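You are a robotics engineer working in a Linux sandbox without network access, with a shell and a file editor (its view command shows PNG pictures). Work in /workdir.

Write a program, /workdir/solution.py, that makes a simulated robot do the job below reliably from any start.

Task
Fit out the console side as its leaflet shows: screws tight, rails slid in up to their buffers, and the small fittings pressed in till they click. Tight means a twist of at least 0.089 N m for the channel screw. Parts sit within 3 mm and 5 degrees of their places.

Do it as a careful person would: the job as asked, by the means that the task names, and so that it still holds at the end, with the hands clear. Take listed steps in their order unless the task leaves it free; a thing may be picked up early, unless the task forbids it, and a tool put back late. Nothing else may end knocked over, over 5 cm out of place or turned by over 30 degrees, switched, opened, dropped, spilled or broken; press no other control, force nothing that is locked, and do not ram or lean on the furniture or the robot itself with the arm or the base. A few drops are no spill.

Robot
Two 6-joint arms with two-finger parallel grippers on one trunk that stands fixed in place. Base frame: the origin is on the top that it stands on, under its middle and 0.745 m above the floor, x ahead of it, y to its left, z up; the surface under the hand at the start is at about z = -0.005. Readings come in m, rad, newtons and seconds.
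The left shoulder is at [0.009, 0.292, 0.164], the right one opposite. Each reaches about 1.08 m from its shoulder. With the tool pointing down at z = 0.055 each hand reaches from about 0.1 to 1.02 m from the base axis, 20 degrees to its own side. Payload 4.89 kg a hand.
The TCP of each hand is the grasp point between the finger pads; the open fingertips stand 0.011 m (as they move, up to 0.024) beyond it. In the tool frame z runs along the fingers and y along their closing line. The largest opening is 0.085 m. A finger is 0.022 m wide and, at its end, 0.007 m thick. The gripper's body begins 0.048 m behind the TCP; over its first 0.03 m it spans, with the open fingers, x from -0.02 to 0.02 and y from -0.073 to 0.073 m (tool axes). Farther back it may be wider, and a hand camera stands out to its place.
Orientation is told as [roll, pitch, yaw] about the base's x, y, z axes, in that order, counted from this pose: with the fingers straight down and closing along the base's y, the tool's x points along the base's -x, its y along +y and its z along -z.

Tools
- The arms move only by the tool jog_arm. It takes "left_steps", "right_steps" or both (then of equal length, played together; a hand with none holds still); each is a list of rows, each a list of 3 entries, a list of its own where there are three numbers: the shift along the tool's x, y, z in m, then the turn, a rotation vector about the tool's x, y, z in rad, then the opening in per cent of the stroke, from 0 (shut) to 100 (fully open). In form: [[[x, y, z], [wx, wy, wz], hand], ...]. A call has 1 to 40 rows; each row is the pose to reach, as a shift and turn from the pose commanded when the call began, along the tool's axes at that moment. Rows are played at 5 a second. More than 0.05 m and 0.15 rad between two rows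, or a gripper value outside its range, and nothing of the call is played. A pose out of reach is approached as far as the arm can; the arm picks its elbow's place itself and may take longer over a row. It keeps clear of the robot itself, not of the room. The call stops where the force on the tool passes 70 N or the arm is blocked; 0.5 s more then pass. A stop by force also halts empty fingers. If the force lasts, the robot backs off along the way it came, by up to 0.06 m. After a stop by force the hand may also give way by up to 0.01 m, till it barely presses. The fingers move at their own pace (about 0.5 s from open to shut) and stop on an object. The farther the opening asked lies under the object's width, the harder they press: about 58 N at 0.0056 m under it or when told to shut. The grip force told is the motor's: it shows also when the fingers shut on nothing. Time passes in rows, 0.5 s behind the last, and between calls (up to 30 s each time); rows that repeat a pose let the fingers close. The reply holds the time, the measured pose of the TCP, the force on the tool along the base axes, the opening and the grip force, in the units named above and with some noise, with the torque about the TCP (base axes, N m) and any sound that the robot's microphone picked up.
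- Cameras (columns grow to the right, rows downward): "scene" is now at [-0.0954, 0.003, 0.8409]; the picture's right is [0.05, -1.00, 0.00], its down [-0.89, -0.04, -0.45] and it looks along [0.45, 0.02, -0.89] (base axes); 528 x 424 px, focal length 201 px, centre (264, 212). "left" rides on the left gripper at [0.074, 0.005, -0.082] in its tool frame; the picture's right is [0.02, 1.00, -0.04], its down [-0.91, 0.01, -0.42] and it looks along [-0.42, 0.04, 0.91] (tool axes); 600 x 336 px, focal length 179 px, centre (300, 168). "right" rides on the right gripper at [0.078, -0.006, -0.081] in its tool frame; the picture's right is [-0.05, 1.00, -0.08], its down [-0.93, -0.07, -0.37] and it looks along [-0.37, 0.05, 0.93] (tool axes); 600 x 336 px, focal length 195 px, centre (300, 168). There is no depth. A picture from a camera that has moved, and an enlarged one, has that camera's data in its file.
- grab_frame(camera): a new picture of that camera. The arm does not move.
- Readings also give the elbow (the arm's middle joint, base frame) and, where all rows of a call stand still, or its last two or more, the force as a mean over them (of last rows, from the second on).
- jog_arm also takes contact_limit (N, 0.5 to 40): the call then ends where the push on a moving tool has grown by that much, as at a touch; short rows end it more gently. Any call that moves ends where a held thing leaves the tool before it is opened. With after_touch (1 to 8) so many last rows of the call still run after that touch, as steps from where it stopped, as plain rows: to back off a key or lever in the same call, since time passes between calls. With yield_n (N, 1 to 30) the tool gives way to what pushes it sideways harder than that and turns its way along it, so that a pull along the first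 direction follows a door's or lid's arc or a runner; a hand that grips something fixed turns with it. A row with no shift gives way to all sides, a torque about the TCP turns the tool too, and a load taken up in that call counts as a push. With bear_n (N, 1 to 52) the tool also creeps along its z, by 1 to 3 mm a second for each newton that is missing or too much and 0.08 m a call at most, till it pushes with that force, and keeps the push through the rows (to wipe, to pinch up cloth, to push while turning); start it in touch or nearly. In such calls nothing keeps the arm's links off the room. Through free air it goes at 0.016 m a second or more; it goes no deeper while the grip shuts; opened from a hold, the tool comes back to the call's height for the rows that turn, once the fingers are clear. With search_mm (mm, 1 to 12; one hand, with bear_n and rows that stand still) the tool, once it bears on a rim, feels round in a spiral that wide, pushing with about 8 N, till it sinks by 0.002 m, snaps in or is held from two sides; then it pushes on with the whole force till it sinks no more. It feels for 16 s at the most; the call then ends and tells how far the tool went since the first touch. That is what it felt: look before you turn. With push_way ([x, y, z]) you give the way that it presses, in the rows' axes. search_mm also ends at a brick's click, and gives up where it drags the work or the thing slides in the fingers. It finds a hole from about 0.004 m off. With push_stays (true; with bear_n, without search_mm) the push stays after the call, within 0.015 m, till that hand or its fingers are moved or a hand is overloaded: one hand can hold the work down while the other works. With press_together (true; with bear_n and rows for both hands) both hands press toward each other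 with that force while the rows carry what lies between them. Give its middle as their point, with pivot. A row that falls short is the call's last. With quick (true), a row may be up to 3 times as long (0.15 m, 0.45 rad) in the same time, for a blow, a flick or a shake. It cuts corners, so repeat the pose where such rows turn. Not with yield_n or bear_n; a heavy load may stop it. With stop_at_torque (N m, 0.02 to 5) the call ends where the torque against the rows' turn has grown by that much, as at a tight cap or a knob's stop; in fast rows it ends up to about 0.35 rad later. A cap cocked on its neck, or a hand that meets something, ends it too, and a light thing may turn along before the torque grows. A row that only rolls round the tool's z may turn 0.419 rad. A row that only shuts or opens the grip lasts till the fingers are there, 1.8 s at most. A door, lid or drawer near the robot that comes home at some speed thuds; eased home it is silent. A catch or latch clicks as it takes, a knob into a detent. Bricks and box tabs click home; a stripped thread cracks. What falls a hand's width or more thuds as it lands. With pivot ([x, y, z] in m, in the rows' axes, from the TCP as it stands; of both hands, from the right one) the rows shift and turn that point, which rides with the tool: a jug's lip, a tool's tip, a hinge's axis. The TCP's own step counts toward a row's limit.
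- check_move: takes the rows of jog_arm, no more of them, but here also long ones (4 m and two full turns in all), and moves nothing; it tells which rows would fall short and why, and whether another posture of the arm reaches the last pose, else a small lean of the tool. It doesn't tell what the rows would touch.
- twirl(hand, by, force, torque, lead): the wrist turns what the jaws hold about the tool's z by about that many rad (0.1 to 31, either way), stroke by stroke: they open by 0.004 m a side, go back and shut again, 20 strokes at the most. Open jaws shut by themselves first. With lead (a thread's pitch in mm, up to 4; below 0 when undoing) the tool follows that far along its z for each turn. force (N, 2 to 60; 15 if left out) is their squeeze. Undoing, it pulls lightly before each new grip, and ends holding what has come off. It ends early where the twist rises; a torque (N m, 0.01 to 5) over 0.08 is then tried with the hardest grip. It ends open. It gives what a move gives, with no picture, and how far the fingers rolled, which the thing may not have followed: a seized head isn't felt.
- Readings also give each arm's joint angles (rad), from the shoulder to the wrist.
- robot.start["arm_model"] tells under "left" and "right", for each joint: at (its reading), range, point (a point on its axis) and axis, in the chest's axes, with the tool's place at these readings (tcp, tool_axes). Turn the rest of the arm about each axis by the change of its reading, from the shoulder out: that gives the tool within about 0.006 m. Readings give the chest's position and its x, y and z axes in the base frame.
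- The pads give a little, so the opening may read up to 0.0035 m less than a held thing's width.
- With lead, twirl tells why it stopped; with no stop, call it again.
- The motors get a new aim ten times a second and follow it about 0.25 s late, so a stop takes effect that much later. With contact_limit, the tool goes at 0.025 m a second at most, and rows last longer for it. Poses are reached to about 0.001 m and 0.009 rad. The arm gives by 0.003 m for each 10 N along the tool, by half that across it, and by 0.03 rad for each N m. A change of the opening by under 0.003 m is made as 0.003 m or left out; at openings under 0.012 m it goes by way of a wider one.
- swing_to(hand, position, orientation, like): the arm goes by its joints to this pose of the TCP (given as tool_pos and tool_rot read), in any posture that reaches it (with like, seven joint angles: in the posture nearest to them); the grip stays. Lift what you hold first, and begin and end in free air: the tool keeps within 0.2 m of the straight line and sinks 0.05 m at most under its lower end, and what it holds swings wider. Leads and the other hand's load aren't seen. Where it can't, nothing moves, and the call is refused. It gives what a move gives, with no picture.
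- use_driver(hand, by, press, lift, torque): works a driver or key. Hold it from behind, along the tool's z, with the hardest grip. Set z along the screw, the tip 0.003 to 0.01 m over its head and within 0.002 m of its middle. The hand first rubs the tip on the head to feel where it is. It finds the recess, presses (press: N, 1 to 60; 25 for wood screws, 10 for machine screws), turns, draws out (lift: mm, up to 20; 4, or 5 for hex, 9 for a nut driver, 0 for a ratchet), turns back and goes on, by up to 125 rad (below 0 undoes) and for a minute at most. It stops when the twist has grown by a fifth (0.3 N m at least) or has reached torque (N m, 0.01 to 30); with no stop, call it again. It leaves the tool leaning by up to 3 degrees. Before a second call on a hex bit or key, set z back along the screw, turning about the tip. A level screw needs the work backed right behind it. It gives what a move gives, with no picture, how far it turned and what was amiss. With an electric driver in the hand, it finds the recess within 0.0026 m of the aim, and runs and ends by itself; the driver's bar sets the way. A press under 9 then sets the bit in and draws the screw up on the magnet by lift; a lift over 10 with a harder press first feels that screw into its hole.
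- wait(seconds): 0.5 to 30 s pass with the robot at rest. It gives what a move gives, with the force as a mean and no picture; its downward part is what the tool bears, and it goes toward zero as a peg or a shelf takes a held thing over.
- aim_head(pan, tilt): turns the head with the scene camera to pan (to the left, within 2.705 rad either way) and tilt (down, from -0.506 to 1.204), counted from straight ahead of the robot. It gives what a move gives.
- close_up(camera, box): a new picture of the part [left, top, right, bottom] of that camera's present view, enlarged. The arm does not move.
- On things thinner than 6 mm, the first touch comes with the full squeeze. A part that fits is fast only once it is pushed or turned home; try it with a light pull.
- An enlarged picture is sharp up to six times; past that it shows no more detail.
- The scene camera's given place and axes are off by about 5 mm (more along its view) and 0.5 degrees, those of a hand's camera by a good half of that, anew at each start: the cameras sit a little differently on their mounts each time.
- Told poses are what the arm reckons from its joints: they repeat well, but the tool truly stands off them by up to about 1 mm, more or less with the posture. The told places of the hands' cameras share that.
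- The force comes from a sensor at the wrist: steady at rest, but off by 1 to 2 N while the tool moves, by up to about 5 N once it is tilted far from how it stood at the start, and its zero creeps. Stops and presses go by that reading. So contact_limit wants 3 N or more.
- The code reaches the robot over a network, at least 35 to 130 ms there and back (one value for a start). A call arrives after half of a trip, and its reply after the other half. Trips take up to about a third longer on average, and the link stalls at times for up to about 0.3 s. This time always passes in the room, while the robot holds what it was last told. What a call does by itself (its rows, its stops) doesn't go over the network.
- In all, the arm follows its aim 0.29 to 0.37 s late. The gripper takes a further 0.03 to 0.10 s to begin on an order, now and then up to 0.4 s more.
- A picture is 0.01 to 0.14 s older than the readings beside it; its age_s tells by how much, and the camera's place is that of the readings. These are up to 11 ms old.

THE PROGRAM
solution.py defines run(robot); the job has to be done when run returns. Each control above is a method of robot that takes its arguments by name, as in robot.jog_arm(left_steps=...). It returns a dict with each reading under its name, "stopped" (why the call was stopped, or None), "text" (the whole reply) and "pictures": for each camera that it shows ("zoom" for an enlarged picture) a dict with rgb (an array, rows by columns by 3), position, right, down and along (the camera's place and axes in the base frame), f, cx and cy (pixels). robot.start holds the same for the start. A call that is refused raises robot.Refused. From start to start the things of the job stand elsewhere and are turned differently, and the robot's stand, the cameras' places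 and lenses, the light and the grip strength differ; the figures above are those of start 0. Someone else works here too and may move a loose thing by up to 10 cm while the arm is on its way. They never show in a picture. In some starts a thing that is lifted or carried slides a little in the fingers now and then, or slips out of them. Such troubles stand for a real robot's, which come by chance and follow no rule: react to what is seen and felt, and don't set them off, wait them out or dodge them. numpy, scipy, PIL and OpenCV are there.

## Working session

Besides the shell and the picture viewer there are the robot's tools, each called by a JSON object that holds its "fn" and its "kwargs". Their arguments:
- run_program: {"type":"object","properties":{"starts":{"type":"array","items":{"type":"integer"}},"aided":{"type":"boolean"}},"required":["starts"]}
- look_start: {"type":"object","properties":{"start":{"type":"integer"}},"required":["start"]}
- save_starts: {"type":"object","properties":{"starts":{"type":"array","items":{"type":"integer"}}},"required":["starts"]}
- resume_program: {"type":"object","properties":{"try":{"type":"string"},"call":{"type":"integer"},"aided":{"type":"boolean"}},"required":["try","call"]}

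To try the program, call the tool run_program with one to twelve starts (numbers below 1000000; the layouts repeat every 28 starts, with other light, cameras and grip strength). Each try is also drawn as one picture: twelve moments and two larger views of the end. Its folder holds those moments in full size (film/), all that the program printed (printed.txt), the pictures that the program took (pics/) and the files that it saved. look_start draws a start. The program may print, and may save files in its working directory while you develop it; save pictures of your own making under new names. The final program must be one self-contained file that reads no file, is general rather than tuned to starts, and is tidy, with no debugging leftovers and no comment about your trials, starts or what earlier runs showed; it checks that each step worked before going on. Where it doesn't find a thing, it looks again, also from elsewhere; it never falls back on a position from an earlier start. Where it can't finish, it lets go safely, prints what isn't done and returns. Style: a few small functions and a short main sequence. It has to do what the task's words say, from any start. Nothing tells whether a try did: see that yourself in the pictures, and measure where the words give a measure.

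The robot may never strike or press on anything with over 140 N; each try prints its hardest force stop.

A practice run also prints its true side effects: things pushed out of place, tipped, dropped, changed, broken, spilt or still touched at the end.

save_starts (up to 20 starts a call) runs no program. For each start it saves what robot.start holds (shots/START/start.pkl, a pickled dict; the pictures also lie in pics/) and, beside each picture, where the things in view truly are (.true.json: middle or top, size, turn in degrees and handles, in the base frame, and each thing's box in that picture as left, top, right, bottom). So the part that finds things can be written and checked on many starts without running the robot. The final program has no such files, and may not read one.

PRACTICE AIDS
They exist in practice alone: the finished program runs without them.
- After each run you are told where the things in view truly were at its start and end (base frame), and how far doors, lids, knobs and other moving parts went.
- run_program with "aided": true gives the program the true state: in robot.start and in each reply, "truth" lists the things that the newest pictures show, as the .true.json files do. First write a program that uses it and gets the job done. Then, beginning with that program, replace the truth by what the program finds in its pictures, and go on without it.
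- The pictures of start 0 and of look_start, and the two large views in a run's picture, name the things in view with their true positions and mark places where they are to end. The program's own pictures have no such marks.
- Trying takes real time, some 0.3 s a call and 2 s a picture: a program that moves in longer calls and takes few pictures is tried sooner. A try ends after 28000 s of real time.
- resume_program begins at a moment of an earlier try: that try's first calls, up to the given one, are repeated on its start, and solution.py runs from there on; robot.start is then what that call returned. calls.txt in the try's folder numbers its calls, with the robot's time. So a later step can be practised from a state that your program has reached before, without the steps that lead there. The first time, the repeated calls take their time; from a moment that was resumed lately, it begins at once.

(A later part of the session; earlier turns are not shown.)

```bash
cd /workdir && cat src/g_look.py src/h_fetch.py
```

```text
# ---------------------------------------------------------------- looking for things

PLAIN, FAINT = 0.5, 0.38  # the clearness from which a thing counts as seen, from near and from afar
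RACK = ((-560, -300, -500), (-170, 300, RACK_TOP))
OVER_RACK = [((-335, -60), (-335, 90)), ((-380, 10), (-290, -120)), ((-290, 150), (-250, 0))]  # pairs of standpoints
OVER_TRAY = [((350, -60), (210, -60)), ((250, -130), (300, 10)), ((170, -90), (310, -110))]


def head_views(room, hand, x):
    """Enlarged views of the bench behind the panel over a span of x: from the head as it stands, then turned aside."""
    for pan in (None, 0.2, -0.2):
        if pan:
            hand.robot.aim_head(pan=pan, tilt=1.0)
        wide = View(hand.robot.grab_frame(camera="scene")["pictures"]["scene"])
        area = wide.box_round(apply(inv(room.head_error) @ room.panel, box(x, (50, 330), (-PANEL_TOP, 200))), 4)
        picture = hand.robot.close_up(camera="scene", box=area)["pictures"]["zoom"]
        yield View(picture, inv(wide.told) @ room.head_error @ wide.told, hand.white)


def find_leaflet(room, hand):
    feet = [room.panel @ shift(x, y, -PANEL_TOP) for x in (-200, -100, 0) for y in (160, 230)]
    for view in head_views(room, hand, (-430, 220)):
        pose, clear = clearest(fit(LEAFLET, [view], foot @ turn(x=-28), foot, (60, 40, 0, 0, 0, 8)) for foot in feet)
        if clear > FAINT:
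            room.things.append(Thing(LEAFLET, pose, margin=8))
            return
    raise Trouble("the leaflet is not to be seen")


def find_driver(room, hand):
    """Notes where the driver stands, and how its stand is turned."""
    for view in head_views(room, hand, (120, 520)):
        pose, clear = clearest(find(DRIVER, [view], room.panel, Room.FIXTURES["bench"], shift(z=6), 4))
        if clear > FAINT:
            pose, _ = clearest(fit(STAND, [view], pose @ turn(z=a), pose, (4, 4, 0, 0, 0, 20)) for a in ROUND[::2])
            room.things = [thing for thing in room.things if thing.kind not in (STAND, DRIVER)]
            room.things += [Thing(kind, pose, margin=8) for kind in (STAND, DRIVER)]
            return
    raise Trouble("the driver is not to be seen")


def overlap(kind, pose, other):
    """Whether a thing at this pose would stand in the other one."""
    for inner, outer, (low, high) in ((pose @ shift(*kind.middle), other.pose, other.kind.bounds),
                                      (other.pose @ shift(*other.kind.middle), pose, kind.bounds)):
        local = apply(inv(outer), inner[:3, 3])
        if np.all((local > low - (6, 6, 15)) & (local < high + (6, 6, 15))):
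            return True
    return False


def survey(room, hand, ground, standpoints, kinds, least=FAINT):
    """Looks at a ground from two standpoints in the panel's frame, and notes the things that were missing."""
    long, views = kinds[0].long, []
    low, high = np.transpose(ground)[:2], ground[1][2]
    for standpoint in standpoints:
        below = room.panel @ shift(*standpoint, high)
        area = apply(below, box(420, 420, 0)) if long else apply(room.panel, box(*low, (high, high + 20)))
        if not room.face(hand, below[:3, 3], 330 if long else 240):
            return
        views.append(room.look(hand, area))
    for kind in kinds:
        rest, count = shift(z=-kind.sunk), len(SEATS[kind])
        found = [result for pair in (views, views[::-1])
                 for result in find(kind, pair[:1] if long else pair, room.panel, ground, rest, 3 * count + 4)]
        if kind.turns == ROUND:
            found = favour_row(found, count)
        for pose, clear in sorted(found, key=lambda result: -result[1]):
            known = (any(overlap(kind, pose, other) for other in room.things + ([] if long else room.dismissed))
                     or any(other.kind is kind and gap(other.pose, pose)[0] < 6 for other in room.dismissed))
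            if clear > least and not known and sum(thing.kind is kind for thing in room.things) < count:
                room.things.append(Thing(kind, pose))


def novelty(before, now, level):
    """How far each pixel lies outside the colours that an earlier view from the same place has round it, from 0 to 1."""
    pixels = np.dstack(np.meshgrid(*map(np.arange, now.size)))
    old, new = colours_at(before, now.on_level(pixels, level)), cv2.GaussianBlur(now.rgb, (0, 0), 0.9)
    old *= np.median((new + 1) / (old + 1), axis=(0, 1))
    beyond = np.maximum(0, np.maximum(new - cv2.dilate(old, None), cv2.erode(old, None) - new))
    contrast = (beyond.sum(2) / ((old + new).sum(2) + 60)) ** 2
    return contrast / (contrast + 0.025 ** 2) * now.shows(pixels, 4)


def silhouette(view, kind, pose):
    """A picture that is 1 on and close round a thing, and 0 elsewhere."""
    corners = np.int32(np.clip(view.project(apply(pose, kind.corners)), -2000, 2000))
    return cv2.dilate(cv2.fillConvexPoly(np.zeros(view.rgb.shape[:2]), cv2.convexHull(corners), 1), np.ones((13, 13)))


def frame_of(points):
    """A level frame in the middle of the points, with x along them."""
    offsets = (points - points.mean(0))[:, :2] @ (1, 1j)
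    return shift(*points.mean(0)) @ turn(z=np.angle((offsets ** 2).sum(), deg=True) / 2)


def changes(room, hand, kind):
    """Places at which something new has turned up since the step began, each with a score: about 2 where it is plain."""
    x, y = np.meshgrid(np.arange(-520, 560, 1.5), np.arange(-300, 300, 1.5))
    ground = np.max([np.where((x > low[0]) & (x < high[0]) & (y > low[1]) & (y < high[1]), high[2], -500)
                     for low, high in Room.FIXTURES.values()], axis=0)
    places = np.array([apply(room.panel, np.dstack([x, y, ground + z])) for z in (5, 12, 19, 26)])
    signs, hand.opening = 0, STROKE
    for tool, before in room.lookouts:
        room.travel(hand, tool)
        now = hand.glance()
        new = novelty(before, now, room.panel[2, 3]) * (0.4 + 0.6 * likeness(kind, cv2.GaussianBlur(now.rgb, (0, 0), 0.8)))
        for pose in [thing.pose for thing in room.things if thing.kind is kind] + room.sockets * (not kind.long):
            new *= 1 - 0.6 * silhouette(now, kind, pose)
        signs += now.sample(np.float32(new), now.project(places))
    scores = np.array([cv2.GaussianBlur(level, (0, 0), kind.width / 4) for level in signs])
    best, level = scores.max(0), scores.argmax(0)
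    spots = []
    for peak in map(tuple, np.argwhere((best > 0.3) & (best == cv2.dilate(best, np.ones((int(1.5 * kind.width),) * 2))))):
        patches = cv2.connectedComponents(np.uint8(best > 0.5 * best[peak]))[1]
        patch = patches == patches[peak]
        if best[patch].max() == best[peak]:
            spot = frame_of(places[level[peak]][patch])
            misses = sum(norm(spot[:3, 3] - apply(miss.pose, kind.middle)) < 12 for miss in room.misses)
            spots.append((spot, best[peak] * 0.85 ** misses * (1 if y[peak] < 160 else 0.7)))
    return sorted(spots, key=lambda spot: -spot[1])


def postures(kind):
    """Turns in steps of 45 degrees that leave a thing looking different each."""
    shapes = {}
    for yaw, pitch, spin in itertools.product(range(0, 360, 45), range(0, 181, 45), range(0, 360, 90)):
        posture = turn(z=yaw) @ turn(y=pitch) @ turn(z=spin) @ shift(*-kind.middle)
        shapes.setdefault(frozenset(map(tuple, np.round(apply(posture, kind.corners) + 0.0123, 1))), posture)
    return list(shapes.values())


def weight(room, kind, views, pose, clear):
    """How much speaks for a thing at this pose: nothing if it is one of those known, or sunk in anything but a hole."""
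    if any(norm(apply(pose - thing.pose, kind.middle)) < 0.7 * kind.width for thing in room.things if thing.kind is kind):
        return 0.0
    sunk = -Room(room.panel).afloat(kind, pose) - kind.sunk * (abs(pose[2, 2]) > 0.95)
    sunk *= all(gap(pose, socket)[0] > 4 for socket in room.sockets)
    return clear * np.interp(sunk, (1.5, 6), (1, 0)) * sum(len(Trace(kind, pose, view, 0.35).points) for view in views)


def any_pose(room, kind, views, place):
    """The pose and clearness of a thing that lies anyhow about a place."""
    if kind.long:
        guesses = [place @ turn(z=yaw) @ shift(x, 0, z) for yaw in (0, 180) for x in range(-60, 61, 30) for z in (-7, 6)]
        spread = (15, 6, 6, 12, 5, 5)
    else:
        offsets = [(0, 0, 0), (0, 0, 8)] + [(6, 0, 3), (-6, 0, 3), (0, 6, 3), (0, -6, 3)] * (kind is DOWEL)
        guesses = [shift(*place[:3, 3] + offset) @ posture for offset in offsets for posture in postures(kind)]
        spread = 3 * (3 + kind.size / 10,) + (20, 20, 20)
    found = []
    for share in (1, 1, 0.4):
        for guess in guesses:
            result = fit(kind, views, guess, guess @ shift(*kind.middle), np.multiply(spread, share))
            astray = norm((apply(result[0], kind.middle) - place[:3, 3])[:2]) / (8 + kind.size / 4)
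            found.append((weight(room, kind, views, *result) / (1 + astray ** 2), *result))
        found.sort(key=lambda result: -result[0])
        guesses = [result[1] for result in found[:6]]
    return found[0][1:] if found[0][0] > 0 else (None, 0.0)


def shows_hole(room, hand, pose):
    """Whether a buffer at this pose has its hole in what would be its top."""
    top = pose @ shift(z=BUFFER.bounds[1][2])
    toward = np.degrees(np.arctan2(-top[1, 2], -top[0, 2]))
    tilt, yaw = (40, toward) if abs(toward + 30) < 90 else (-40, toward % 360 - 180)
    room.face(hand, top[:3, 3], 160, *([] if top[2, 2] > 0.7 else [(tilt, 0.6 * tilt), (yaw, yaw - 30, yaw + 30)]))
    view = room.look(hand, apply(pose, BUFFER.corners))
    middle, round_it = (colours_at(view, apply(top, rod(diameter, (0,)))).mean() for diameter in (1.5, 10))
    return abs(np.log(middle / round_it)) > 0.15


def locate(room, hand, kind, place):
    """Looks at a place from three sides and notes the thing that lies there. Tells whether one does."""
    point, views = place[:3, 3], []
    sides = (((22, 12), (0, -30, 30)), ((-22, -12), (0, -30, 30)), ((25, -25, 12), (-90, -60, 90)),
             ((40, 30), (-45, -20)), ((40, 25), (30, 60, 10)))
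    for extra, (tilts, yaws) in itertools.product((0, 90), sides):
        if len(views) < 3 and room.face(hand, point, 140 + 0.7 * kind.size + extra, tilts, yaws):
            views.append(room.look(hand, point + box(*3 * [kind.size + 20]) * (1, 1, 0.2)))
    pose, clear = any_pose(room, kind, views, place) if len(views) > 1 else (None, 0.0)
    if clear < (FAINT + PLAIN) / 2 or room.afloat(kind, pose) > 12:
        return False
    if kind is BUFFER and shows_hole(room, hand, pose) or kind is DOWEL and pose[2, 2] < 0:
        pose = pose @ kind.end_for_end
    if kind.turns == ROUND:  # puts y level
        pose = pose @ turn(z=np.degrees(np.arctan2(pose[2, 1], pose[2, 0])))
    afloat = room.afloat(kind, pose)
    room.things.append(Thing(kind, shift(z=-afloat * (abs(afloat) < 2)) @ pose, stray=True))
    return True


def find_stray(room, hand, kind, least):
    """Looks for a thing where the workplace has changed by at least that score. Tells whether it found one."""
    for place, score in changes(room, hand, kind)[:3]:
        if score > least and locate(room, hand, kind, place):
            if not room.loose(DOWEL) and apply(inv(room.panel), place[:3, 3])[0] > 150:  # they may be in the way
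                survey(room, hand, Room.FIXTURES["tray"], OVER_TRAY[0], [DOWEL])
            return True
    return False


def search(room, hand, kind):
    """Looks for a thing that got lost, and in one way after another till a loose one of the kind is known."""
    ground, pairs = (RACK, OVER_RACK) if kind.long else (Room.FIXTURES["tray"], OVER_TRAY)
    if room.lost and not find_stray(room, hand, kind, 0.6 if kind in (BUFFER, CATCH) else 1.15):
        room.things += [Thing(kind, pose) for pose in room.sockets[-1:]]  # it may have fallen back
    room.lost = False
    for standpoints, least in zip(pairs + pairs[:1], (1.15, 0.8, 0.5, 0.3)):
        if not room.loose(kind):
            survey(room, hand, ground, standpoints, [kind], min(FAINT, 0.2 + least / 6))
        if room.loose(kind) or find_stray(room, hand, kind, least):
            return
        if least < 1:
            room.dismissed.clear()
    raise Trouble(f"no {kind.name} is to be seen")


def spot(room, hand, thing):
    """Looks at a thing from near and corrects its pose. Tells whether it is there."""
    kind, guesses = thing.kind, [thing.pose]
    view = room.look(hand, apply(thing.pose, kind.corners))
    frame = shift(*apply(thing.pose, kind.middle)) @ turn(z=heading(thing.pose))
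    spins_unseen = kind.turns == ROUND and abs(thing.pose[2, 2]) > 0.95
    doubt = 3 if thing.stray or spins_unseen else 8  # these were found from more than one side
    spread = np.array((50, 8, 0, 0, 0, 5) if kind.long else (doubt, doubt, 0, 0, 0, 0 if spins_unseen else 20))
    if 180 not in kind.turns and not thing.stray:
        guesses.append(thing.pose @ turn(z=180))
    pose, clear = clearest(refit(kind, [view], guess, frame, np.minimum(spread, 3), spread) for guess in guesses)
    if kind.long:
        pose, clear = refit(kind, [view], pose, pose @ shift(*kind.middle), (1, 1, 0, 0, 0, 1), (4, 4, 6, 15, 4, 1))
    if clear > PLAIN:
        thing.pose = pose
    return clear > PLAIN


# ---------------------------------------------------------------- fetching things

RAIL_LET_GO = 120  # how far short of its seat the fingers leave a rail
FREE_SPOTS = ((120, -88), (-55, -95), (55, -95), (120, 88), (-55, 95), (55, 95), (128, 0))  # on the panel
RESTS = {  # the pitches and spins at which to put down a thing that cannot be righted in one go, the best first
    SCREW: [(pitch, ROUND) for pitch in (78, 120, 60, 150, 180)],
    DOWEL: [(pitch, ROUND) for pitch in (90, 120, 60, 150)],
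    BUFFER: [(pitch, (0, 90, 180, 270)) for pitch in (90, 120, 60, 180)],
    CLIP: [(pitch, (90, 270)) for pitch in (90, 120, 60, 180)] + [(90, (0, 180))],
    CATCH: [(90, (180,)), (90, (0,)), (90, (90, 270)), (171, (0, 180)), (135, (90, 270)), (45, (90, 270))],
}


def hold_at(x, tips, width, lean=0.0, side=0.0):
    """The tool's pose in a thing's frame, with the fingertips at x and at the level `tips`."""
    return (shift(x, 0, tips + 6 * abs(np.sin(np.radians(lean)))) @ turn(y=lean) @ turn(z=side)
            @ shift(z=tip_reach(width)) @ DOWN)


def way_in(kind, seat):
    """The first and the last pose of a thing as the fingers put it in."""
    if kind is RAIL:
        return [seat @ shift(x, 0, 0.5) for x in (-240, -RAIL_LET_GO)]
    return [shift(z=z) @ seat for z in (30, 0 if kind.long else 0.4 * kind.entry - 1)]


@dataclasses.dataclass(eq=False)
class Grasp:
    cost: float
    thing: Thing
    pose: np.ndarray  # the thing's, turned as suits the hold
    hold: np.ndarray  # the tool's pose in the thing's frame
    width: float
    opening: float
    square: bool = True  # the pads lie flat on the thing, so that it keeps its posture

    def way(self):
        """The tool's poses before, at and after the grip."""
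        tool = self.pose @ self.hold
        return tool @ shift(z=-60), tool, tool @ shift(z=-60) if self.opening == STROKE else shift(z=70) @ tool


def usual_grasps(thing):
    """Grasps from above. The last ones are for a thing close to the robot's foot: with the pads' corners, and from wide open."""
    kind = thing.kind
    for (choice, x), rise, lean, side in itertools.product(
            enumerate(kind.spots), (0, 3), kind.leans, (0,) if 180 in kind.turns else (0, 180)):
        camera_low = max(0, (lean if side else -lean) - 20)
        cost = abs(lean) + 3 * camera_low + 6 * choice + 8 * rise
        ways = [(cost, hold_at(x, kind.tips + rise, kind.width, lean, side), kind.width + 10)]
        if abs(lean) > 20 and not (rise or camera_low):
            corner = hold_at(x + 5 * np.sign(lean), kind.tips - 1, kind.width, lean, side)
            ways += [(cost + 500, corner, kind.width + 10), (cost + 1000, corner, STROKE)]
        for (cost, hold, opening), spin in itertools.product(ways, kind.turns):
            yield Grasp(cost, thing, thing.pose @ turn(z=spin), hold, kind.width, opening)


def odd_grasps(room, thing):
    """Grasps of a thing that lies anyhow or in a tight spot: along any level axis, from low down, near the pads' corners."""
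    kind = thing.kind
    poses = [thing.pose] + [thing.pose @ kind.end_for_end] * (kind is DOWEL)
    levels = [kind.tips + 4] + [kind.middle[2], kind.bounds[0][2] + 4] * thing.stray
    for pose, (rank, level) in itertools.product(poses, enumerate(levels)):
        for (choice, axis), side in itertools.product(enumerate([*pose[:3, :3].T, *room.panel[:3, :2].T]), (1, -1)):
            if abs(axis[2]) > 0.4:
                continue
            axis, nub = side * axis, apply(pose, (0, 0, level))
            span = (apply(pose, kind.corners) - nub) @ axis
            frame = (shift(*nub + axis * (span.max() + span.min()) / 2) @ turn(z=np.degrees(np.arctan2(-axis[0], axis[1])))
                     @ turn(x=np.degrees(np.arcsin(axis[2]))))
            width, square = np.ptp(span), choice < 2 or kind.turns == ROUND and abs(axis @ pose[:3, 2]) < 0.07
            for lean, aside, deep in itertools.product((0, 15, -15, 30, -30, 45, -45, 60, 70), range(-8, 9, 4), (6, 4, 2.5)):
                tool = frame @ turn(y=lean) @ shift(aside, 0, tip_reach(width) - deep) @ DOWN
                cost = (200 + max(lean, -2 * lean) / 2 + 3 * abs(aside) - 8 * deep
                        + 30 * rank + 50 * choice * (not square))
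                yield Grasp(cost, thing, pose, inv(pose) @ tool, width, width + 8, square)


def grasps(room, hand, things):
    """The grasps of the things that leave room for the hand, the handiest first."""
    options = []
    for rank, thing in enumerate(sorted(things, key=lambda thing: gap(thing.pose, hand.aim)[0])):
        odd = not thing.kind.long and (thing.stray or thing.kind in (CATCH, CLIP))
        for grasp in [*(usual_grasps(thing) if thing.pose[2, 2] > 0.8 else ()), *(odd_grasps(room, thing) if odd else ())]:
            yaw = heading(turn(z=40 + 40 * hand.side) @ grasp.pose @ grasp.hold @ DOWN)
            alike = [abs(miss.pose @ miss.hold - grasp.pose @ grasp.hold).max(0) < (0.3, 0.3, 0.3, 8) for miss in room.misses]
            grasp.cost += abs(yaw) / 12 + 3 * rank + 300 * sum(map(all, alike))
            options.append(grasp)
    for grasp in sorted(options, key=lambda grasp: grasp.cost):
        way = grasp.way()
        if all(room.spare(hand, tool, opening, grasp.thing, stretch=8 * (grasp.opening == STROKE)) >= 0
               for tool, opening in [(way[1], grasp.width)] + [(tool, grasp.opening) for tool in way]):
            yield grasp


def way_to_hub(room, hand, kind):
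    """The way up and over the panel, from where plans are tried out."""
    hub = shift(*room.panel[:3, 3] + (0, 0, kind.tips + 130)) @ hand.neutral
    return room.above(hand, hand.aim, hub), hub


def first_plan(room, hand, things, places):
    """The handiest grasp by which the arm can take one of the things to one of the places, and that place."""
    kind, refused = things[0].kind, set()
    steep, (top, neutral) = 0.25 if kind is DRIVER else 0.66, way_to_hub(room, hand, kind)
    for grasp in grasps(room, hand, things):
        ways = [[pose @ grasp.hold for pose in way_in(kind, place)] for place in places]
        spares = [min(3, *(room.spare(hand, tool, grasp.width + 6, grasp.thing) for tool in way))
                  if way[0][2, 2] < -steep and (grasp.square or place[2, 2] < 0.9) else -1 for place, way in zip(places, ways)]
        turns = [gap(place, grasp.pose)[1] + 0.1 * abs(heading(turn(z=70 * hand.side) @ way[0] @ DOWN))
                 for place, way in zip(places, ways)]
        best = np.argmin([np.inf if spare < 0 else angle - 40 * spare for spare, angle in zip(spares, turns)])
        taking, putting = grasp.way(), ways[best]
        postures = np.round([taking[0][:3, :3], putting[0][:3, :3]], 1).tobytes()
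        if spares[best] < 0 or grasp.thing.stray and postures in refused:
            continue
        hub_out, hub_in = (shift(*(neutral - tool)[:3, 3]) @ tool for tool in (taking[0], putting[0]))
        if abs(hand.width - grasp.opening) > 3:
            hand.grip(grasp.opening)
        if hand.reaches(top, neutral, hub_out, *taking, hub_out, hub_in, *putting):
            return grasp, places[best]
        refused.add(postures)
    return None


def lying_at(kind, place, pitch, spins):
    """The poses of a thing that rests on a place with its top pitched toward the place's x."""
    poses = [turn(y=pitch) @ turn(z=spin) @ shift(*-kind.middle) for spin in spins]
    return [place @ shift(z=-apply(pose, kind.corners)[:, 2].min()) @ pose for pose in poses]


def plan_detour(room, hand, thing, seats):
    """A plan to put a stray thing in its socket, or else on the panel so that it can be taken on from there."""
    kind = thing.kind
    sockets = [shift(z=kind.sunk / 3) @ pose @ turn(z=a) for pose in room.sockets[:2] for a in {0, 180, *kind.turns}]
    plan = sockets and first_plan(room, hand, [thing], sockets)
    if plan or not any(grasps(room, hand, [thing])):
        return plan
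    places = []
    for (x, y), yaw in itertools.product(FREE_SPOTS, (-135, 180, -90, 135, -45, 90, 0)):
        place = room.panel @ shift(x, y) @ turn(z=yaw)
        laid = [Thing(kind, lying_at(kind, place @ turn(z=a), *RESTS[kind][0])[0], stray=True) for a in (-6, 6)]
        if gap(place, thing.pose)[0] > 30 and all(first_plan(room, hand, [one], seats + sockets) for one in laid):
            places.append(place)
        if len(places) == 3:
            break
    for rest, place in itertools.product(RESTS[kind], places):
        plan = plan or first_plan(room, hand, [thing], lying_at(kind, place, *rest))
    return plan


def plan_grasp(room, hand, kind, seat):
    """Chooses a loose thing, a stray one first, with a grasp and a goal for it, and opens the fingers."""
    top, hub = way_to_hub(room, hand, kind)
    if not hand.reaches(top, hub):
        room.travel(hand, hub)
    strays, seats = [thing for thing in room.loose(kind) if thing.stray], [seat @ turn(z=a) for a in kind.turns]
    others = [thing for thing in room.loose(kind) if not thing.stray]
    plan = strays and (first_plan(room, hand, strays, seats) or not kind.long and plan_detour(room, hand, strays[0], seats))
    plan = plan or others and first_plan(room, hand, others, seats)
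    if plan:
        plan[0].thing.pose, hand.opening = plan[0].pose, plan[0].opening
    return plan or (None, None)


def take(room, hand, grasp):
    """Closes in on a thing, watching that it stays, and grips it. Tells whether the hand has it."""
    thing, hold, kind = grasp.thing, grasp.hold, grasp.thing.kind
    over = kind.bounds[1][2] - kind.tips
    way = room.way(hand, thing.pose @ hold @ shift(z=-over - 45), level=kind.tips + 70)
    if not way:
        room.misses.append(grasp)
        return False
    hand.move(*way, rows=3)
    for back, tolerance in ((over + 5, 5.0), (0, 2.0)):
        before = thing.pose
        if not (spot(room, hand, thing) or thing.stray or kind is DOWEL):  # of these, the grip tells
            room.dismiss(thing)
            return False
        distance, angle = gap(before @ shift(*hold[:3, 3] * kind.long), thing.pose @ shift(*hold[:3, 3] * kind.long))
        if distance > tolerance or angle > (4 if thing.stray else 2) * tolerance:
            thing.jumps += 1
            if thing.jumps > 2:
                room.dismiss(thing)
            return False
        touched = hand.jog(thing.pose @ hold @ shift(z=-back), contact_limit=10, step=4.5, rows=2 * bool(back))
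        if (touched or not back) and gap(thing.pose @ hold, hand.pose)[0] > 2.5:
            room.misses.append(grasp)
            if thing.stray:
                room.dismiss(thing)
            return False
    hand.grip(grasp.width + 4)
    hand.grip(0)
    room.dismiss(thing)
    if abs(hand.width + 0.3 - grasp.width) > 2 if grasp.square else hand.width < 3:
        hand.grip(max(hand.width + 8, grasp.opening))
        room.misses.append(grasp)
        return False
    held = inv(hold)
    held[[0, 2], 3] = apply(inv(hand.pose), thing.pose[:3, 3])[[0, 2]]
    hand.load = Load(kind, held, hand.width, thing.pose)
    return True


def draw_out(hand):
    """Lifts the load out of its holder: straight up, or else giving way toward the wrist as little as may be."""
    entry, back = hand.load.kind.entry, -hand.aim[:2, 2] / max(norm(hand.aim[:2, 2]), 0.1)
    for give in (0, 3, 4, 5, 6, 8, 10):
        way = [shift(*share * give * back, z) @ hand.aim for share, z in ((0.7, 0.4 * entry), (1, entry), (4, entry + 10))]
        if hand.reaches(*in_steps([hand.aim] + way, 5)):
            return hand.move(*way, step=5)
    raise Trouble(f"the {hand.load.kind.name} cannot be lifted")


def release(hand):
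    hand.grip(hand.width + 7)
    hand.load = None


def set_down(room, hand, place):
    """Lets go of the load in its socket or on a resting place, and looks how it has come to lie."""
    kind = hand.load.kind
    room.travel(hand, hand.with_load_at(shift(z=kind.entry + 12) @ place), step=25)
    hand.jog(hand.with_load_at(shift(z=-1) @ place), contact_limit=5, step=1.5)
    if place[2, 2] > 0.99 and not kind.long:
        hand.feel_for_hole(4)
    release(hand)
    hand.back_off()
    room.lost = not locate(room, hand, kind, place @ shift(*kind.middle))


def fetch(room, hand, kind, seat):
    """Takes a thing for the seat, first moving it if it cannot be held as it lies. Gives the pose that it is to get."""
    for _ in range(12):
        search(room, hand, kind)
        grasp, goal = plan_grasp(room, hand, kind, seat)
        if not grasp:
            for thing in {*room.loose(kind), *room.loose(DOWEL)}:
                room.dismiss(thing)
            room.dismissed.clear()
            break
        if not take(room, hand, grasp):
            hand.back_off()
            continue
        room.lost = True  # until it is put somewhere
        if not grasp.thing.stray:
            room.sockets.append(grasp.thing.pose)
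        draw_out(hand)
        if gap(goal, seat)[0] < 1:
            return goal
        set_down(room, hand, goal)
    raise Trouble(f"the {kind.name} cannot be gripped")


def check_load(hand):
    """Looks how the thing sits in the fingers, where it may have slid."""
    hand.check_grip()
    kind, guess = hand.load.kind, hand.load_pose
    view = hand.look(apply(guess, kind.corners), 15)
    grip = guess @ shift(*apply(inv(hand.load.pose), (0, 0, tip_reach(hand.width) - 4)))
    spreads = (((0, 0.6, 0.5, 0, 3, 0.6), (10, 0.6, 4, 0, 4, 0.6), (0, -8, 8, -16, 16)) if kind.long
               else ((0, 0.3, 0.4, 0, 0, 0), (0, 0.3, 5, 0, 0, 0)))
    pose, clear = refit(kind, [view], guess, grip, *spreads)
    slide, ray = (pose - guess)[:3, 3], (grip - view.pose)[:3, 3]
    if clear > PLAIN and (kind.long or clear > 0.8 and norm(np.cross(slide, ray)) > 1.3 * norm(ray)):
        hand.load.pose = inv(hand.pose) @ pose
```

```bash
cd /workdir && cat src/h_fit.py src/i_driver.py src/j_main.py
```

```text
# ---------------------------------------------------------------- fitting the parts

def bring(room, hand, pose):
    """Carries the load to a pose in free air, checking just above it how it sits in the fingers."""
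    room.travel(hand, shift(z=25 if hand.load.kind.long else 10) @ hand.with_load_at(pose), step=25)
    check_load(hand)
    if hand.jog(hand.with_load_at(pose), contact_limit=10, step=4):
        raise Trouble(f"the {hand.load.kind.name} meets something on its way")


def height_over(hand, seat, x=0.0):
    return apply(inv(seat) @ hand.load_pose, (x, 0, 0))[2]


def inspect(room, hand, kind, seat, slack):
    """Backs off from a part just put in, and makes sure that it is within the slack of its seat: if in doubt, from more sides."""
    hand.back_off()
    spread = (4, 4, 5, 0, 2, 3) if kind.long else (0, 0.6, 10, 0, 0, 0)
    frame, views = seat if kind.long else shift(*seat[:3, 3]) @ turn(z=heading(hand.pose)), []
    for yaws, least, share in ((None, PLAIN, 0.8), ((-45, 0, -90), PLAIN, 0.8), ((45, -135, 90), FAINT, 1)):
        if yaws:
            room.face(hand, seat[:3, 3], 200, (30, 20, 40), yaws)
        views.append(room.look(hand, apply(seat, kind.corners), 15))
        pose, clear = refit(kind, views, seat, frame, np.multiply(spread, 0.15), spread)
        if clear > least and abs(apply(inv(seat) @ pose, kind.corners) - kind.corners).max() < share * slack:
            return
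    raise Trouble(f"the {kind.name} is not in its place")


def lay_channel(room, hand, seat):
    """Sets the front peg in its hole, then swings the rear one into its own."""
    peg = shift(PEG_X[1] - SEATS[CHANNEL][0][0, 3])
    bring(room, hand, seat @ peg @ shift(z=CHANNEL.entry + 2) @ turn(y=1) @ inv(peg))
    hand.jog(shift(z=-CHANNEL.entry - 2) @ hand.aim, contact_limit=5, step=1.5)
    if height_over(hand, seat, peg[0, 3]) > CHANNEL.entry - 2:
        hand.feel_for_hole(4)
    for yaw in (0, 1, -1, 0):
        hand.jog(hand.with_load_at(seat @ peg @ turn(0, -0.3, yaw) @ inv(peg)))
    release(hand)
    inspect(room, hand, CHANNEL, seat, 2.7)


def is_caught(hand):
    """Whether the load holds against a light pull."""
    start = hand.aim
    hand.jog(shift(z=3.5) @ start, step=1, rows=3)
    caught = hand.read("contact_force")[2] < -3.5
    hand.jog(start, step=1.5)
    return caught


def start_in_hole(room, hand, seat):
    """Lowers the load till it has entered its seat, feeling for the hole if need be."""
    kind = hand.load.kind

    def entered(depth):
        return hand.clicked or height_over(hand, seat) < kind.entry - depth

    for reach in (3, 5, 7):
        bring(room, hand, seat @ shift(z=kind.entry + 4))
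        hand.clicked = False
        hand.jog(hand.with_load_at(seat @ shift(z=-3)), contact_limit=5, step=1.5)
        if kind is CATCH:  # a free search would drag the rail along
            for radius in (1.2, 1 + reach / 3):
                if not entered(1.7):
                    hand.rub(8, radius)
            found = entered(1.7)
        else:
            found = entered(5) or hand.feel_for_hole(reach) or entered(3)
        astray = (hand.load_pose - seat)[:2, 3]
        if found and norm(astray) > 3:
            hand.bear(4, shift(*-0.8 * astray) @ hand.aim, step=1.5, rows=2)
        if found or kind is SCREW and (entered(1.5) or is_caught(hand)):
            return
        hand.lift(kind.entry + 5, step=5)
    raise Trouble(f"the {kind.name} does not go into its hole")


def set_screw(room, hand, seat):
    start_in_hole(room, hand, seat)
    release(hand)
    inspect(room, hand, SCREW, seat, 4)


def fingertips_at(room, hand, path):
    """Poses of the shut hand, as upright as may be, with its tips at the points of the path."""
    for lean, toward, yaw in itertools.product((0, 12, 24, 36), (0, 90, 180), (0, 180)):
        slant = turn(z=toward) @ turn(y=lean) @ turn(z=yaw - toward) @ shift(z=tip_reach(0)) @ DOWN
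        tools = [pose @ shift(z=lean / 5) @ slant for pose in path]
        if all(room.spare(hand, tool, 0) > 0 for tool in tools) and hand.reaches(shift(z=40) @ tools[0], *tools):
            return tools
    raise Trouble("the fingertips do not get there")


def press_home(room, hand, kind, seat):
    """Presses on a fitting with the fingertips, rubbing round a little if it sticks."""
    top = seat @ (shift(4, 0, 9) if kind is CATCH else shift(z=kind.bounds[1][2]))
    above, home = fingertips_at(room, hand, [top @ shift(z=kind.entry + 4), top])
    hand.opening = 0
    hand.move(shift(z=25) @ above, rows=4)
    hand.move(above)
    if hand.jog(shift(z=-2) @ home, contact_limit=6, step=2):
        hand.press(10, 20, 30, 40, 52)
        for radius in (1.2, 2.0):
            if not hand.clicked:
                hand.rub(50, radius)
        if kind is DOWEL:  # it may click a little short of the hole's bottom
            hand.bear(45, hand.aim, rows=5)


def press_in(room, hand, seat):
    """Starts a fitting in its seat and presses it in till it clicks."""
    kind = hand.load.kind
    start_in_hole(room, hand, seat)
    hand.press(10, 20)
    release(hand)
    hand.back_off()
    if not hand.clicked:
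        press_home(room, hand, kind, seat)
        hand.lift(25)
    if not hand.clicked:
        raise Trouble(f"the {kind.name} does not click in")


def rail_lag(room, hand, seat):
    """Looks how far a rail stands short of its buffer. One that does not show there may still be where it was let go."""
    room.face(hand, apply(seat, (-40, 0, 0)), 200)
    view = room.look(hand, apply(seat, RAIL.corners))
    pose, clear = refit(RAIL, [view], seat, seat, (2, 1, 0, 0, 0, 0), (20, 2, 0, 0, 0, 0))
    return -apply(inv(seat), pose[:3, 3])[0] if clear > PLAIN else RAIL_LET_GO


def push_rail(room, hand, seat, lag):
    """Pushes a rail that is at most so far behind its seat up to the buffer."""
    tail = seat @ shift(RAIL.bounds[0][0] - 11, 0, 2)
    for force in (10, 20, 35):
        hand.grip(0)
        first, last = fingertips_at(room, hand, [tail @ shift(-lag - 15), tail @ shift(-2)])
        room.travel(hand, shift(z=35) @ first, level=60)
        hand.move(first, step=10)
        hand.jog(seat @ shift(12) @ inv(seat) @ last, contact_limit=force, step=5)
        hand.move(seat @ shift(-12) @ inv(seat) @ hand.aim)
        hand.back_off()
        lag = rail_lag(room, hand, seat)
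        if lag < 1.5:
            return
    raise Trouble("the rail does not reach its buffer")


def slide_rail(room, hand, seat):
    """Threads a rail into its channel's open end, and pushes it on by its tail."""
    mouth, inside = way_in(RAIL, seat)
    for y, z in ((0, 0), (-1.5, 0), (1.5, 0), (0, -1), (0, 1.5)):
        start = mouth @ shift(0, y, z)
        bring(room, hand, start)
        if not hand.jog(hand.with_load_at(start @ shift(25)), hand.with_load_at(inside), contact_limit=10, step=5):
            break
        hand.move(hand.with_load_at(start), step=10)
    else:
        raise Trouble("the rail jams in the channel")
    release(hand)
    hand.lift(35)
    push_rail(room, hand, seat, RAIL_LET_GO)


def reseat_rails(room, hand, slack):
    """Pushes on a rail that has come off its buffer by more than the slack."""
    for seat in hand.panel @ SEATS[RAIL]:
        lag = rail_lag(room, hand, seat)
        if lag > slack:
            push_rail(room, hand, seat, lag)


def clear_hand(room, hand):
    """Takes what the hand still holds back to where it lay. Fingers that have lost their load open low over the panel."""
    hand.settle()
    hand.aim = hand.pose
    if hand.load and hand.width > 3:
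        set_down(room, hand, hand.load.home)
    elif hand.load:
        hand.load = None
        room.travel(hand, shift(*apply(room.panel, (120, 0, 70))) @ hand.neutral, level=100)
        hand.grip(STROKE)
    else:
        hand.back_off()


METHODS = {CHANNEL: lay_channel, SCREW: set_screw, RAIL: slide_rail}


def fit_part(room, hand, kind, seat, attempts=6, seconds=1000):
    """Fetches a part and fits it in the seat, with fresh attempts where something goes wrong."""
    deadline = hand.reply["time"] + seconds
    for attempt in range(attempts):
        try:
            if attempt:
                clear_hand(room, hand)
            goal = fetch(room, hand, kind, seat)
            METHODS.get(kind, press_in)(room, hand, goal)
            break
        except Trouble:
            if attempt + 1 == attempts or hand.reply["time"] > deadline:
                raise
    room.things.append(Thing(kind, goal, fitted=True))
    room.lost = False


# ---------------------------------------------------------------- the driver

PARK, OFF_PARK = shift(360, -170, 660) @ DOWN, shift(490, -250, 540) @ DOWN  # of the right hand


def fetch_driver(room, hand):
    """Draws the driver out of its stand, looking for it anew if it is not where it was or slips back."""
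    for _ in range(5):
        hand.move(OFF_PARK)
        grasp, _ = plan_grasp(room, hand, DRIVER, hand.panel @ shift(z=20))
        with contextlib.suppress(Trouble):
            if grasp and take(room, hand, grasp):
                return draw_out(hand)
        stand_down(hand)
        if not (grasp and room.loose(DRIVER)):
            hand.move(OFF_PARK, PARK)
            find_driver(room, hand)
    raise Trouble("the driver cannot be gripped")


def show_bit(room, hand, watcher, pose):
    """Holds the driver at a pose, where the other hand's camera sees how it sits in the fingers: its body, then its bit."""
    room.travel(hand, hand.with_load_at(pose), level=DRIVER.tips + 70, step=25)
    hand.check_grip()
    for kind, *spreads in ((DRIVER, (0, 0, 1, 0, 0.3, 0), (3, 0, 8, 0, 4, 0), (0, -8, 8)),
                           (BIT, (0, 0, 0, 0, 0.7, 0), (0, 0, 0, 0, 1.5, 0), (-2, 2))):
        view = room.look(watcher, apply(hand.load_pose, kind.corners), 12)
        view.screens += finger_solids(hand.pose, hand.width)
        seen, clear = refit(kind, [view], hand.load_pose, hand.pose, *spreads)
        if clear > PLAIN:
            hand.load.pose = inv(hand.pose) @ seen


def drive_screw(room, hand, watcher, seat):
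    """Runs a screw down till the driver's clutch clicks with the head on the channel's floor."""
    axis, head = shift(*seat[:3, 3]) @ turn(z=-15), SCREW.bounds[1][2]
    for _ in range(3):
        show_bit(room, hand, watcher, axis @ shift(z=40))
        hand.move(hand.with_load_at(axis @ shift(z=30)), hand.with_load_at(axis @ shift(z=head + 4)), step=5)
        hand.reply = hand.robot.use_driver(hand=hand.name, by=100, press=20, lift=4)
        hand.aim, tight = hand.pose, "twist" in str(hand.reply["stopped"])
        depth = height_over(hand, axis)
        hand.jog(hand.aim @ turn(z=-1), rows=2)  # eases the twist, which wedges the bit in the recess
        hand.lift(8, step=1.5)
        hand.lift(17, step=6)
        if tight and 1.5 < depth < 6.5:
            return
    raise Trouble("a screw does not get tight")


def return_driver(room, hand, watcher):
    """Stands the driver in its hole again, after a look whether the stand has moved."""
    stand, home = room.loose(STAND)[0], hand.load.home
    for reach in (5, 7, 9):
        show_bit(room, hand, watcher, shift(*hand.panel[:3, 3] + (0, 0, 60)) @ turn(z=-15))
        room.travel(hand, hand.with_load_at(home @ shift(z=DRIVER.entry + 25)) @ shift(-50), level=DRIVER.tips + 70, step=25)
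        view = room.look(hand, apply(stand.pose, box((-70, 60), 80, (64,))))
        view.screens.append(DRIVER.planes[0] @ inv(hand.load_pose))
        pose, clear = refit(STAND, [view], stand.pose, stand.pose, (3, 3, 0, 0, 0, 2), (40, 40, 0, 0, 0, 15))
        if clear > PLAIN:
            stand.pose, home = pose, shift(*(pose - home)[:2, 3]) @ home
        room.travel(hand, hand.with_load_at(home @ shift(z=DRIVER.entry + 25)), level=DRIVER.tips + 70, step=25)
        hand.jog(hand.with_load_at(home), contact_limit=6, step=5)
        if height_over(hand, home) > DRIVER.entry - 2:
            hand.feel_for_hole(reach)
        if height_over(hand, home) < DRIVER.entry - 2:
            break
        hand.lift(25, step=6)
    else:
        raise Trouble("the driver does not go back into its stand")
    if height_over(hand, home) > 4:
        hand.jog(shift(z=2 - height_over(hand, home)) @ hand.aim, step=3, yield_n=2)
    release(hand)
    hand.lift(70)
    hand.move(OFF_PARK, PARK)
    room.things.append(Thing(DRIVER, home, margin=5))


def tighten_screws(room, hand, watcher):
    watcher.opening = STROKE
    room.face(watcher, apply(room.panel, (SCREW_X[0], 0, 40)), 280, (60, 50, 40), (-110, -130, -90, -70))
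    fetch_driver(room, hand)
    try:
        for seat in SEATS[SCREW]:
            drive_screw(room, hand, watcher, hand.panel @ seat)
    finally:
        return_driver(room, hand, watcher)


# ---------------------------------------------------------------- the job

LEFT_PARK = shift(400, 350, 560) @ DOWN


def get_bearings(robot, left, right):
    """Finds the panel, sets both hands' cameras true on it, and notes what lies about."""
    rough, white = find_panel(robot)
    left.white = right.white = white
    left.move(at_height(left.aim, 360), at_height(LEFT_PARK, 400), LEFT_PARK)
    right.move(at_height(OFF_PARK, 330), shift(*rough[:2, 3] + (80, 0), 330) @ DOWN)
    calibrate(right, rough)
    right.move(at_height(right.aim, 330), OFF_PARK, PARK)
    room = Room(right.panel, right.panel @ inv(rough))
    find_leaflet(room, right)
    find_driver(room, right)
    left.move(shift(380, 150, 330) @ DOWN)
    calibrate(left, right.panel)
    room.panel = left.panel
    survey(room, left, Room.FIXTURES["tray"], OVER_TRAY[0], [BUFFER, CATCH, CLIP, SCREW])
    survey(room, left, RACK, OVER_RACK[0], [RAIL, CHANNEL])
    return room


def follow_panel(room, hand, other, view):
    """Notes for both hands how the panel has shifted in its jig."""
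    spots = view.on_level(dark_spots(view), room.panel[2, 3])
    holes, seen = np.nonzero(norm(apply(room.panel, HOLES)[:, None] - spots, axis=2) < 5)
    if len(holes) >= 4:
        drift = inv(room.panel) @ lay_flat(HOLES[holes], spots[seen])
        for thing in room.things:
            if thing.fitted:
                thing.pose = room.panel @ drift @ inv(room.panel) @ thing.pose
        room.panel = hand.panel = hand.panel @ drift
        other.panel = other.panel @ drift


def take_stock(room, hand, other, kind):
    """Takes the pictures that will tell what has changed if a thing gets lost, and follows the panel."""
    room.lookouts, room.sockets, room.misses, hand.opening = [], [], [], STROKE
    for x, y in ((-290, 30), (-150, 0), (0, -20)) if kind.long else ((190, 50), (185, -80), (0, -20)):
        if room.face(hand, apply(room.panel, (x, y, 0)), 260):
            room.lookouts.append((hand.aim, hand.glance()))
    follow_panel(room, hand, other, hand.look(apply(room.panel, HOLES), 8))


def fit_all(room, hand, kind):
    for seat in hand.panel @ SEATS[kind]:
        fit_part(room, hand, kind, seat)
    for thing in room.loose(kind):
        room.dismiss(thing)


def stand_down(hand):
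    """Sets down what the hand may still hold, and draws the hand clear of the work."""
    hand.settle()
    hand.aim = hand.pose
    if hand.load and hand.width > 3:
        hand.jog(at_height(hand.aim, 0), contact_limit=6, step=5)
        release(hand)
    hand.load = None
    if hand.pose[2, 3] < 300:
        hand.back_off()
        hand.opening = STROKE
        hand.jog(shift(z=75) @ hand.aim)


def run(robot):
    left, right = Hand(robot, "left"), Hand(robot, "right")
    to_do = list(SEATS)
    try:
        room = get_bearings(robot, left, right)
        while to_do:
            take_stock(room, left, right, to_do[0])
            fit_all(room, left, to_do[0])
            if to_do[0] is SCREW:
                take_stock(room, left, right, DRIVER)
                tighten_screws(room, right, left)
            if to_do[0] in (CATCH, DOWEL):
                reseat_rails(room, left, 1.0 if to_do[0] is CATCH else 1.8)
            to_do.pop(0)
        print("The console side is fitted out.")
    except (Trouble, robot.Refused) as trouble:
        print(f"Stopped: {trouble}. Not done: the fitting of each " + ", ".join(kind.name for kind in to_do) + ".")
    stand_down(right)
    stand_down(left)
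```

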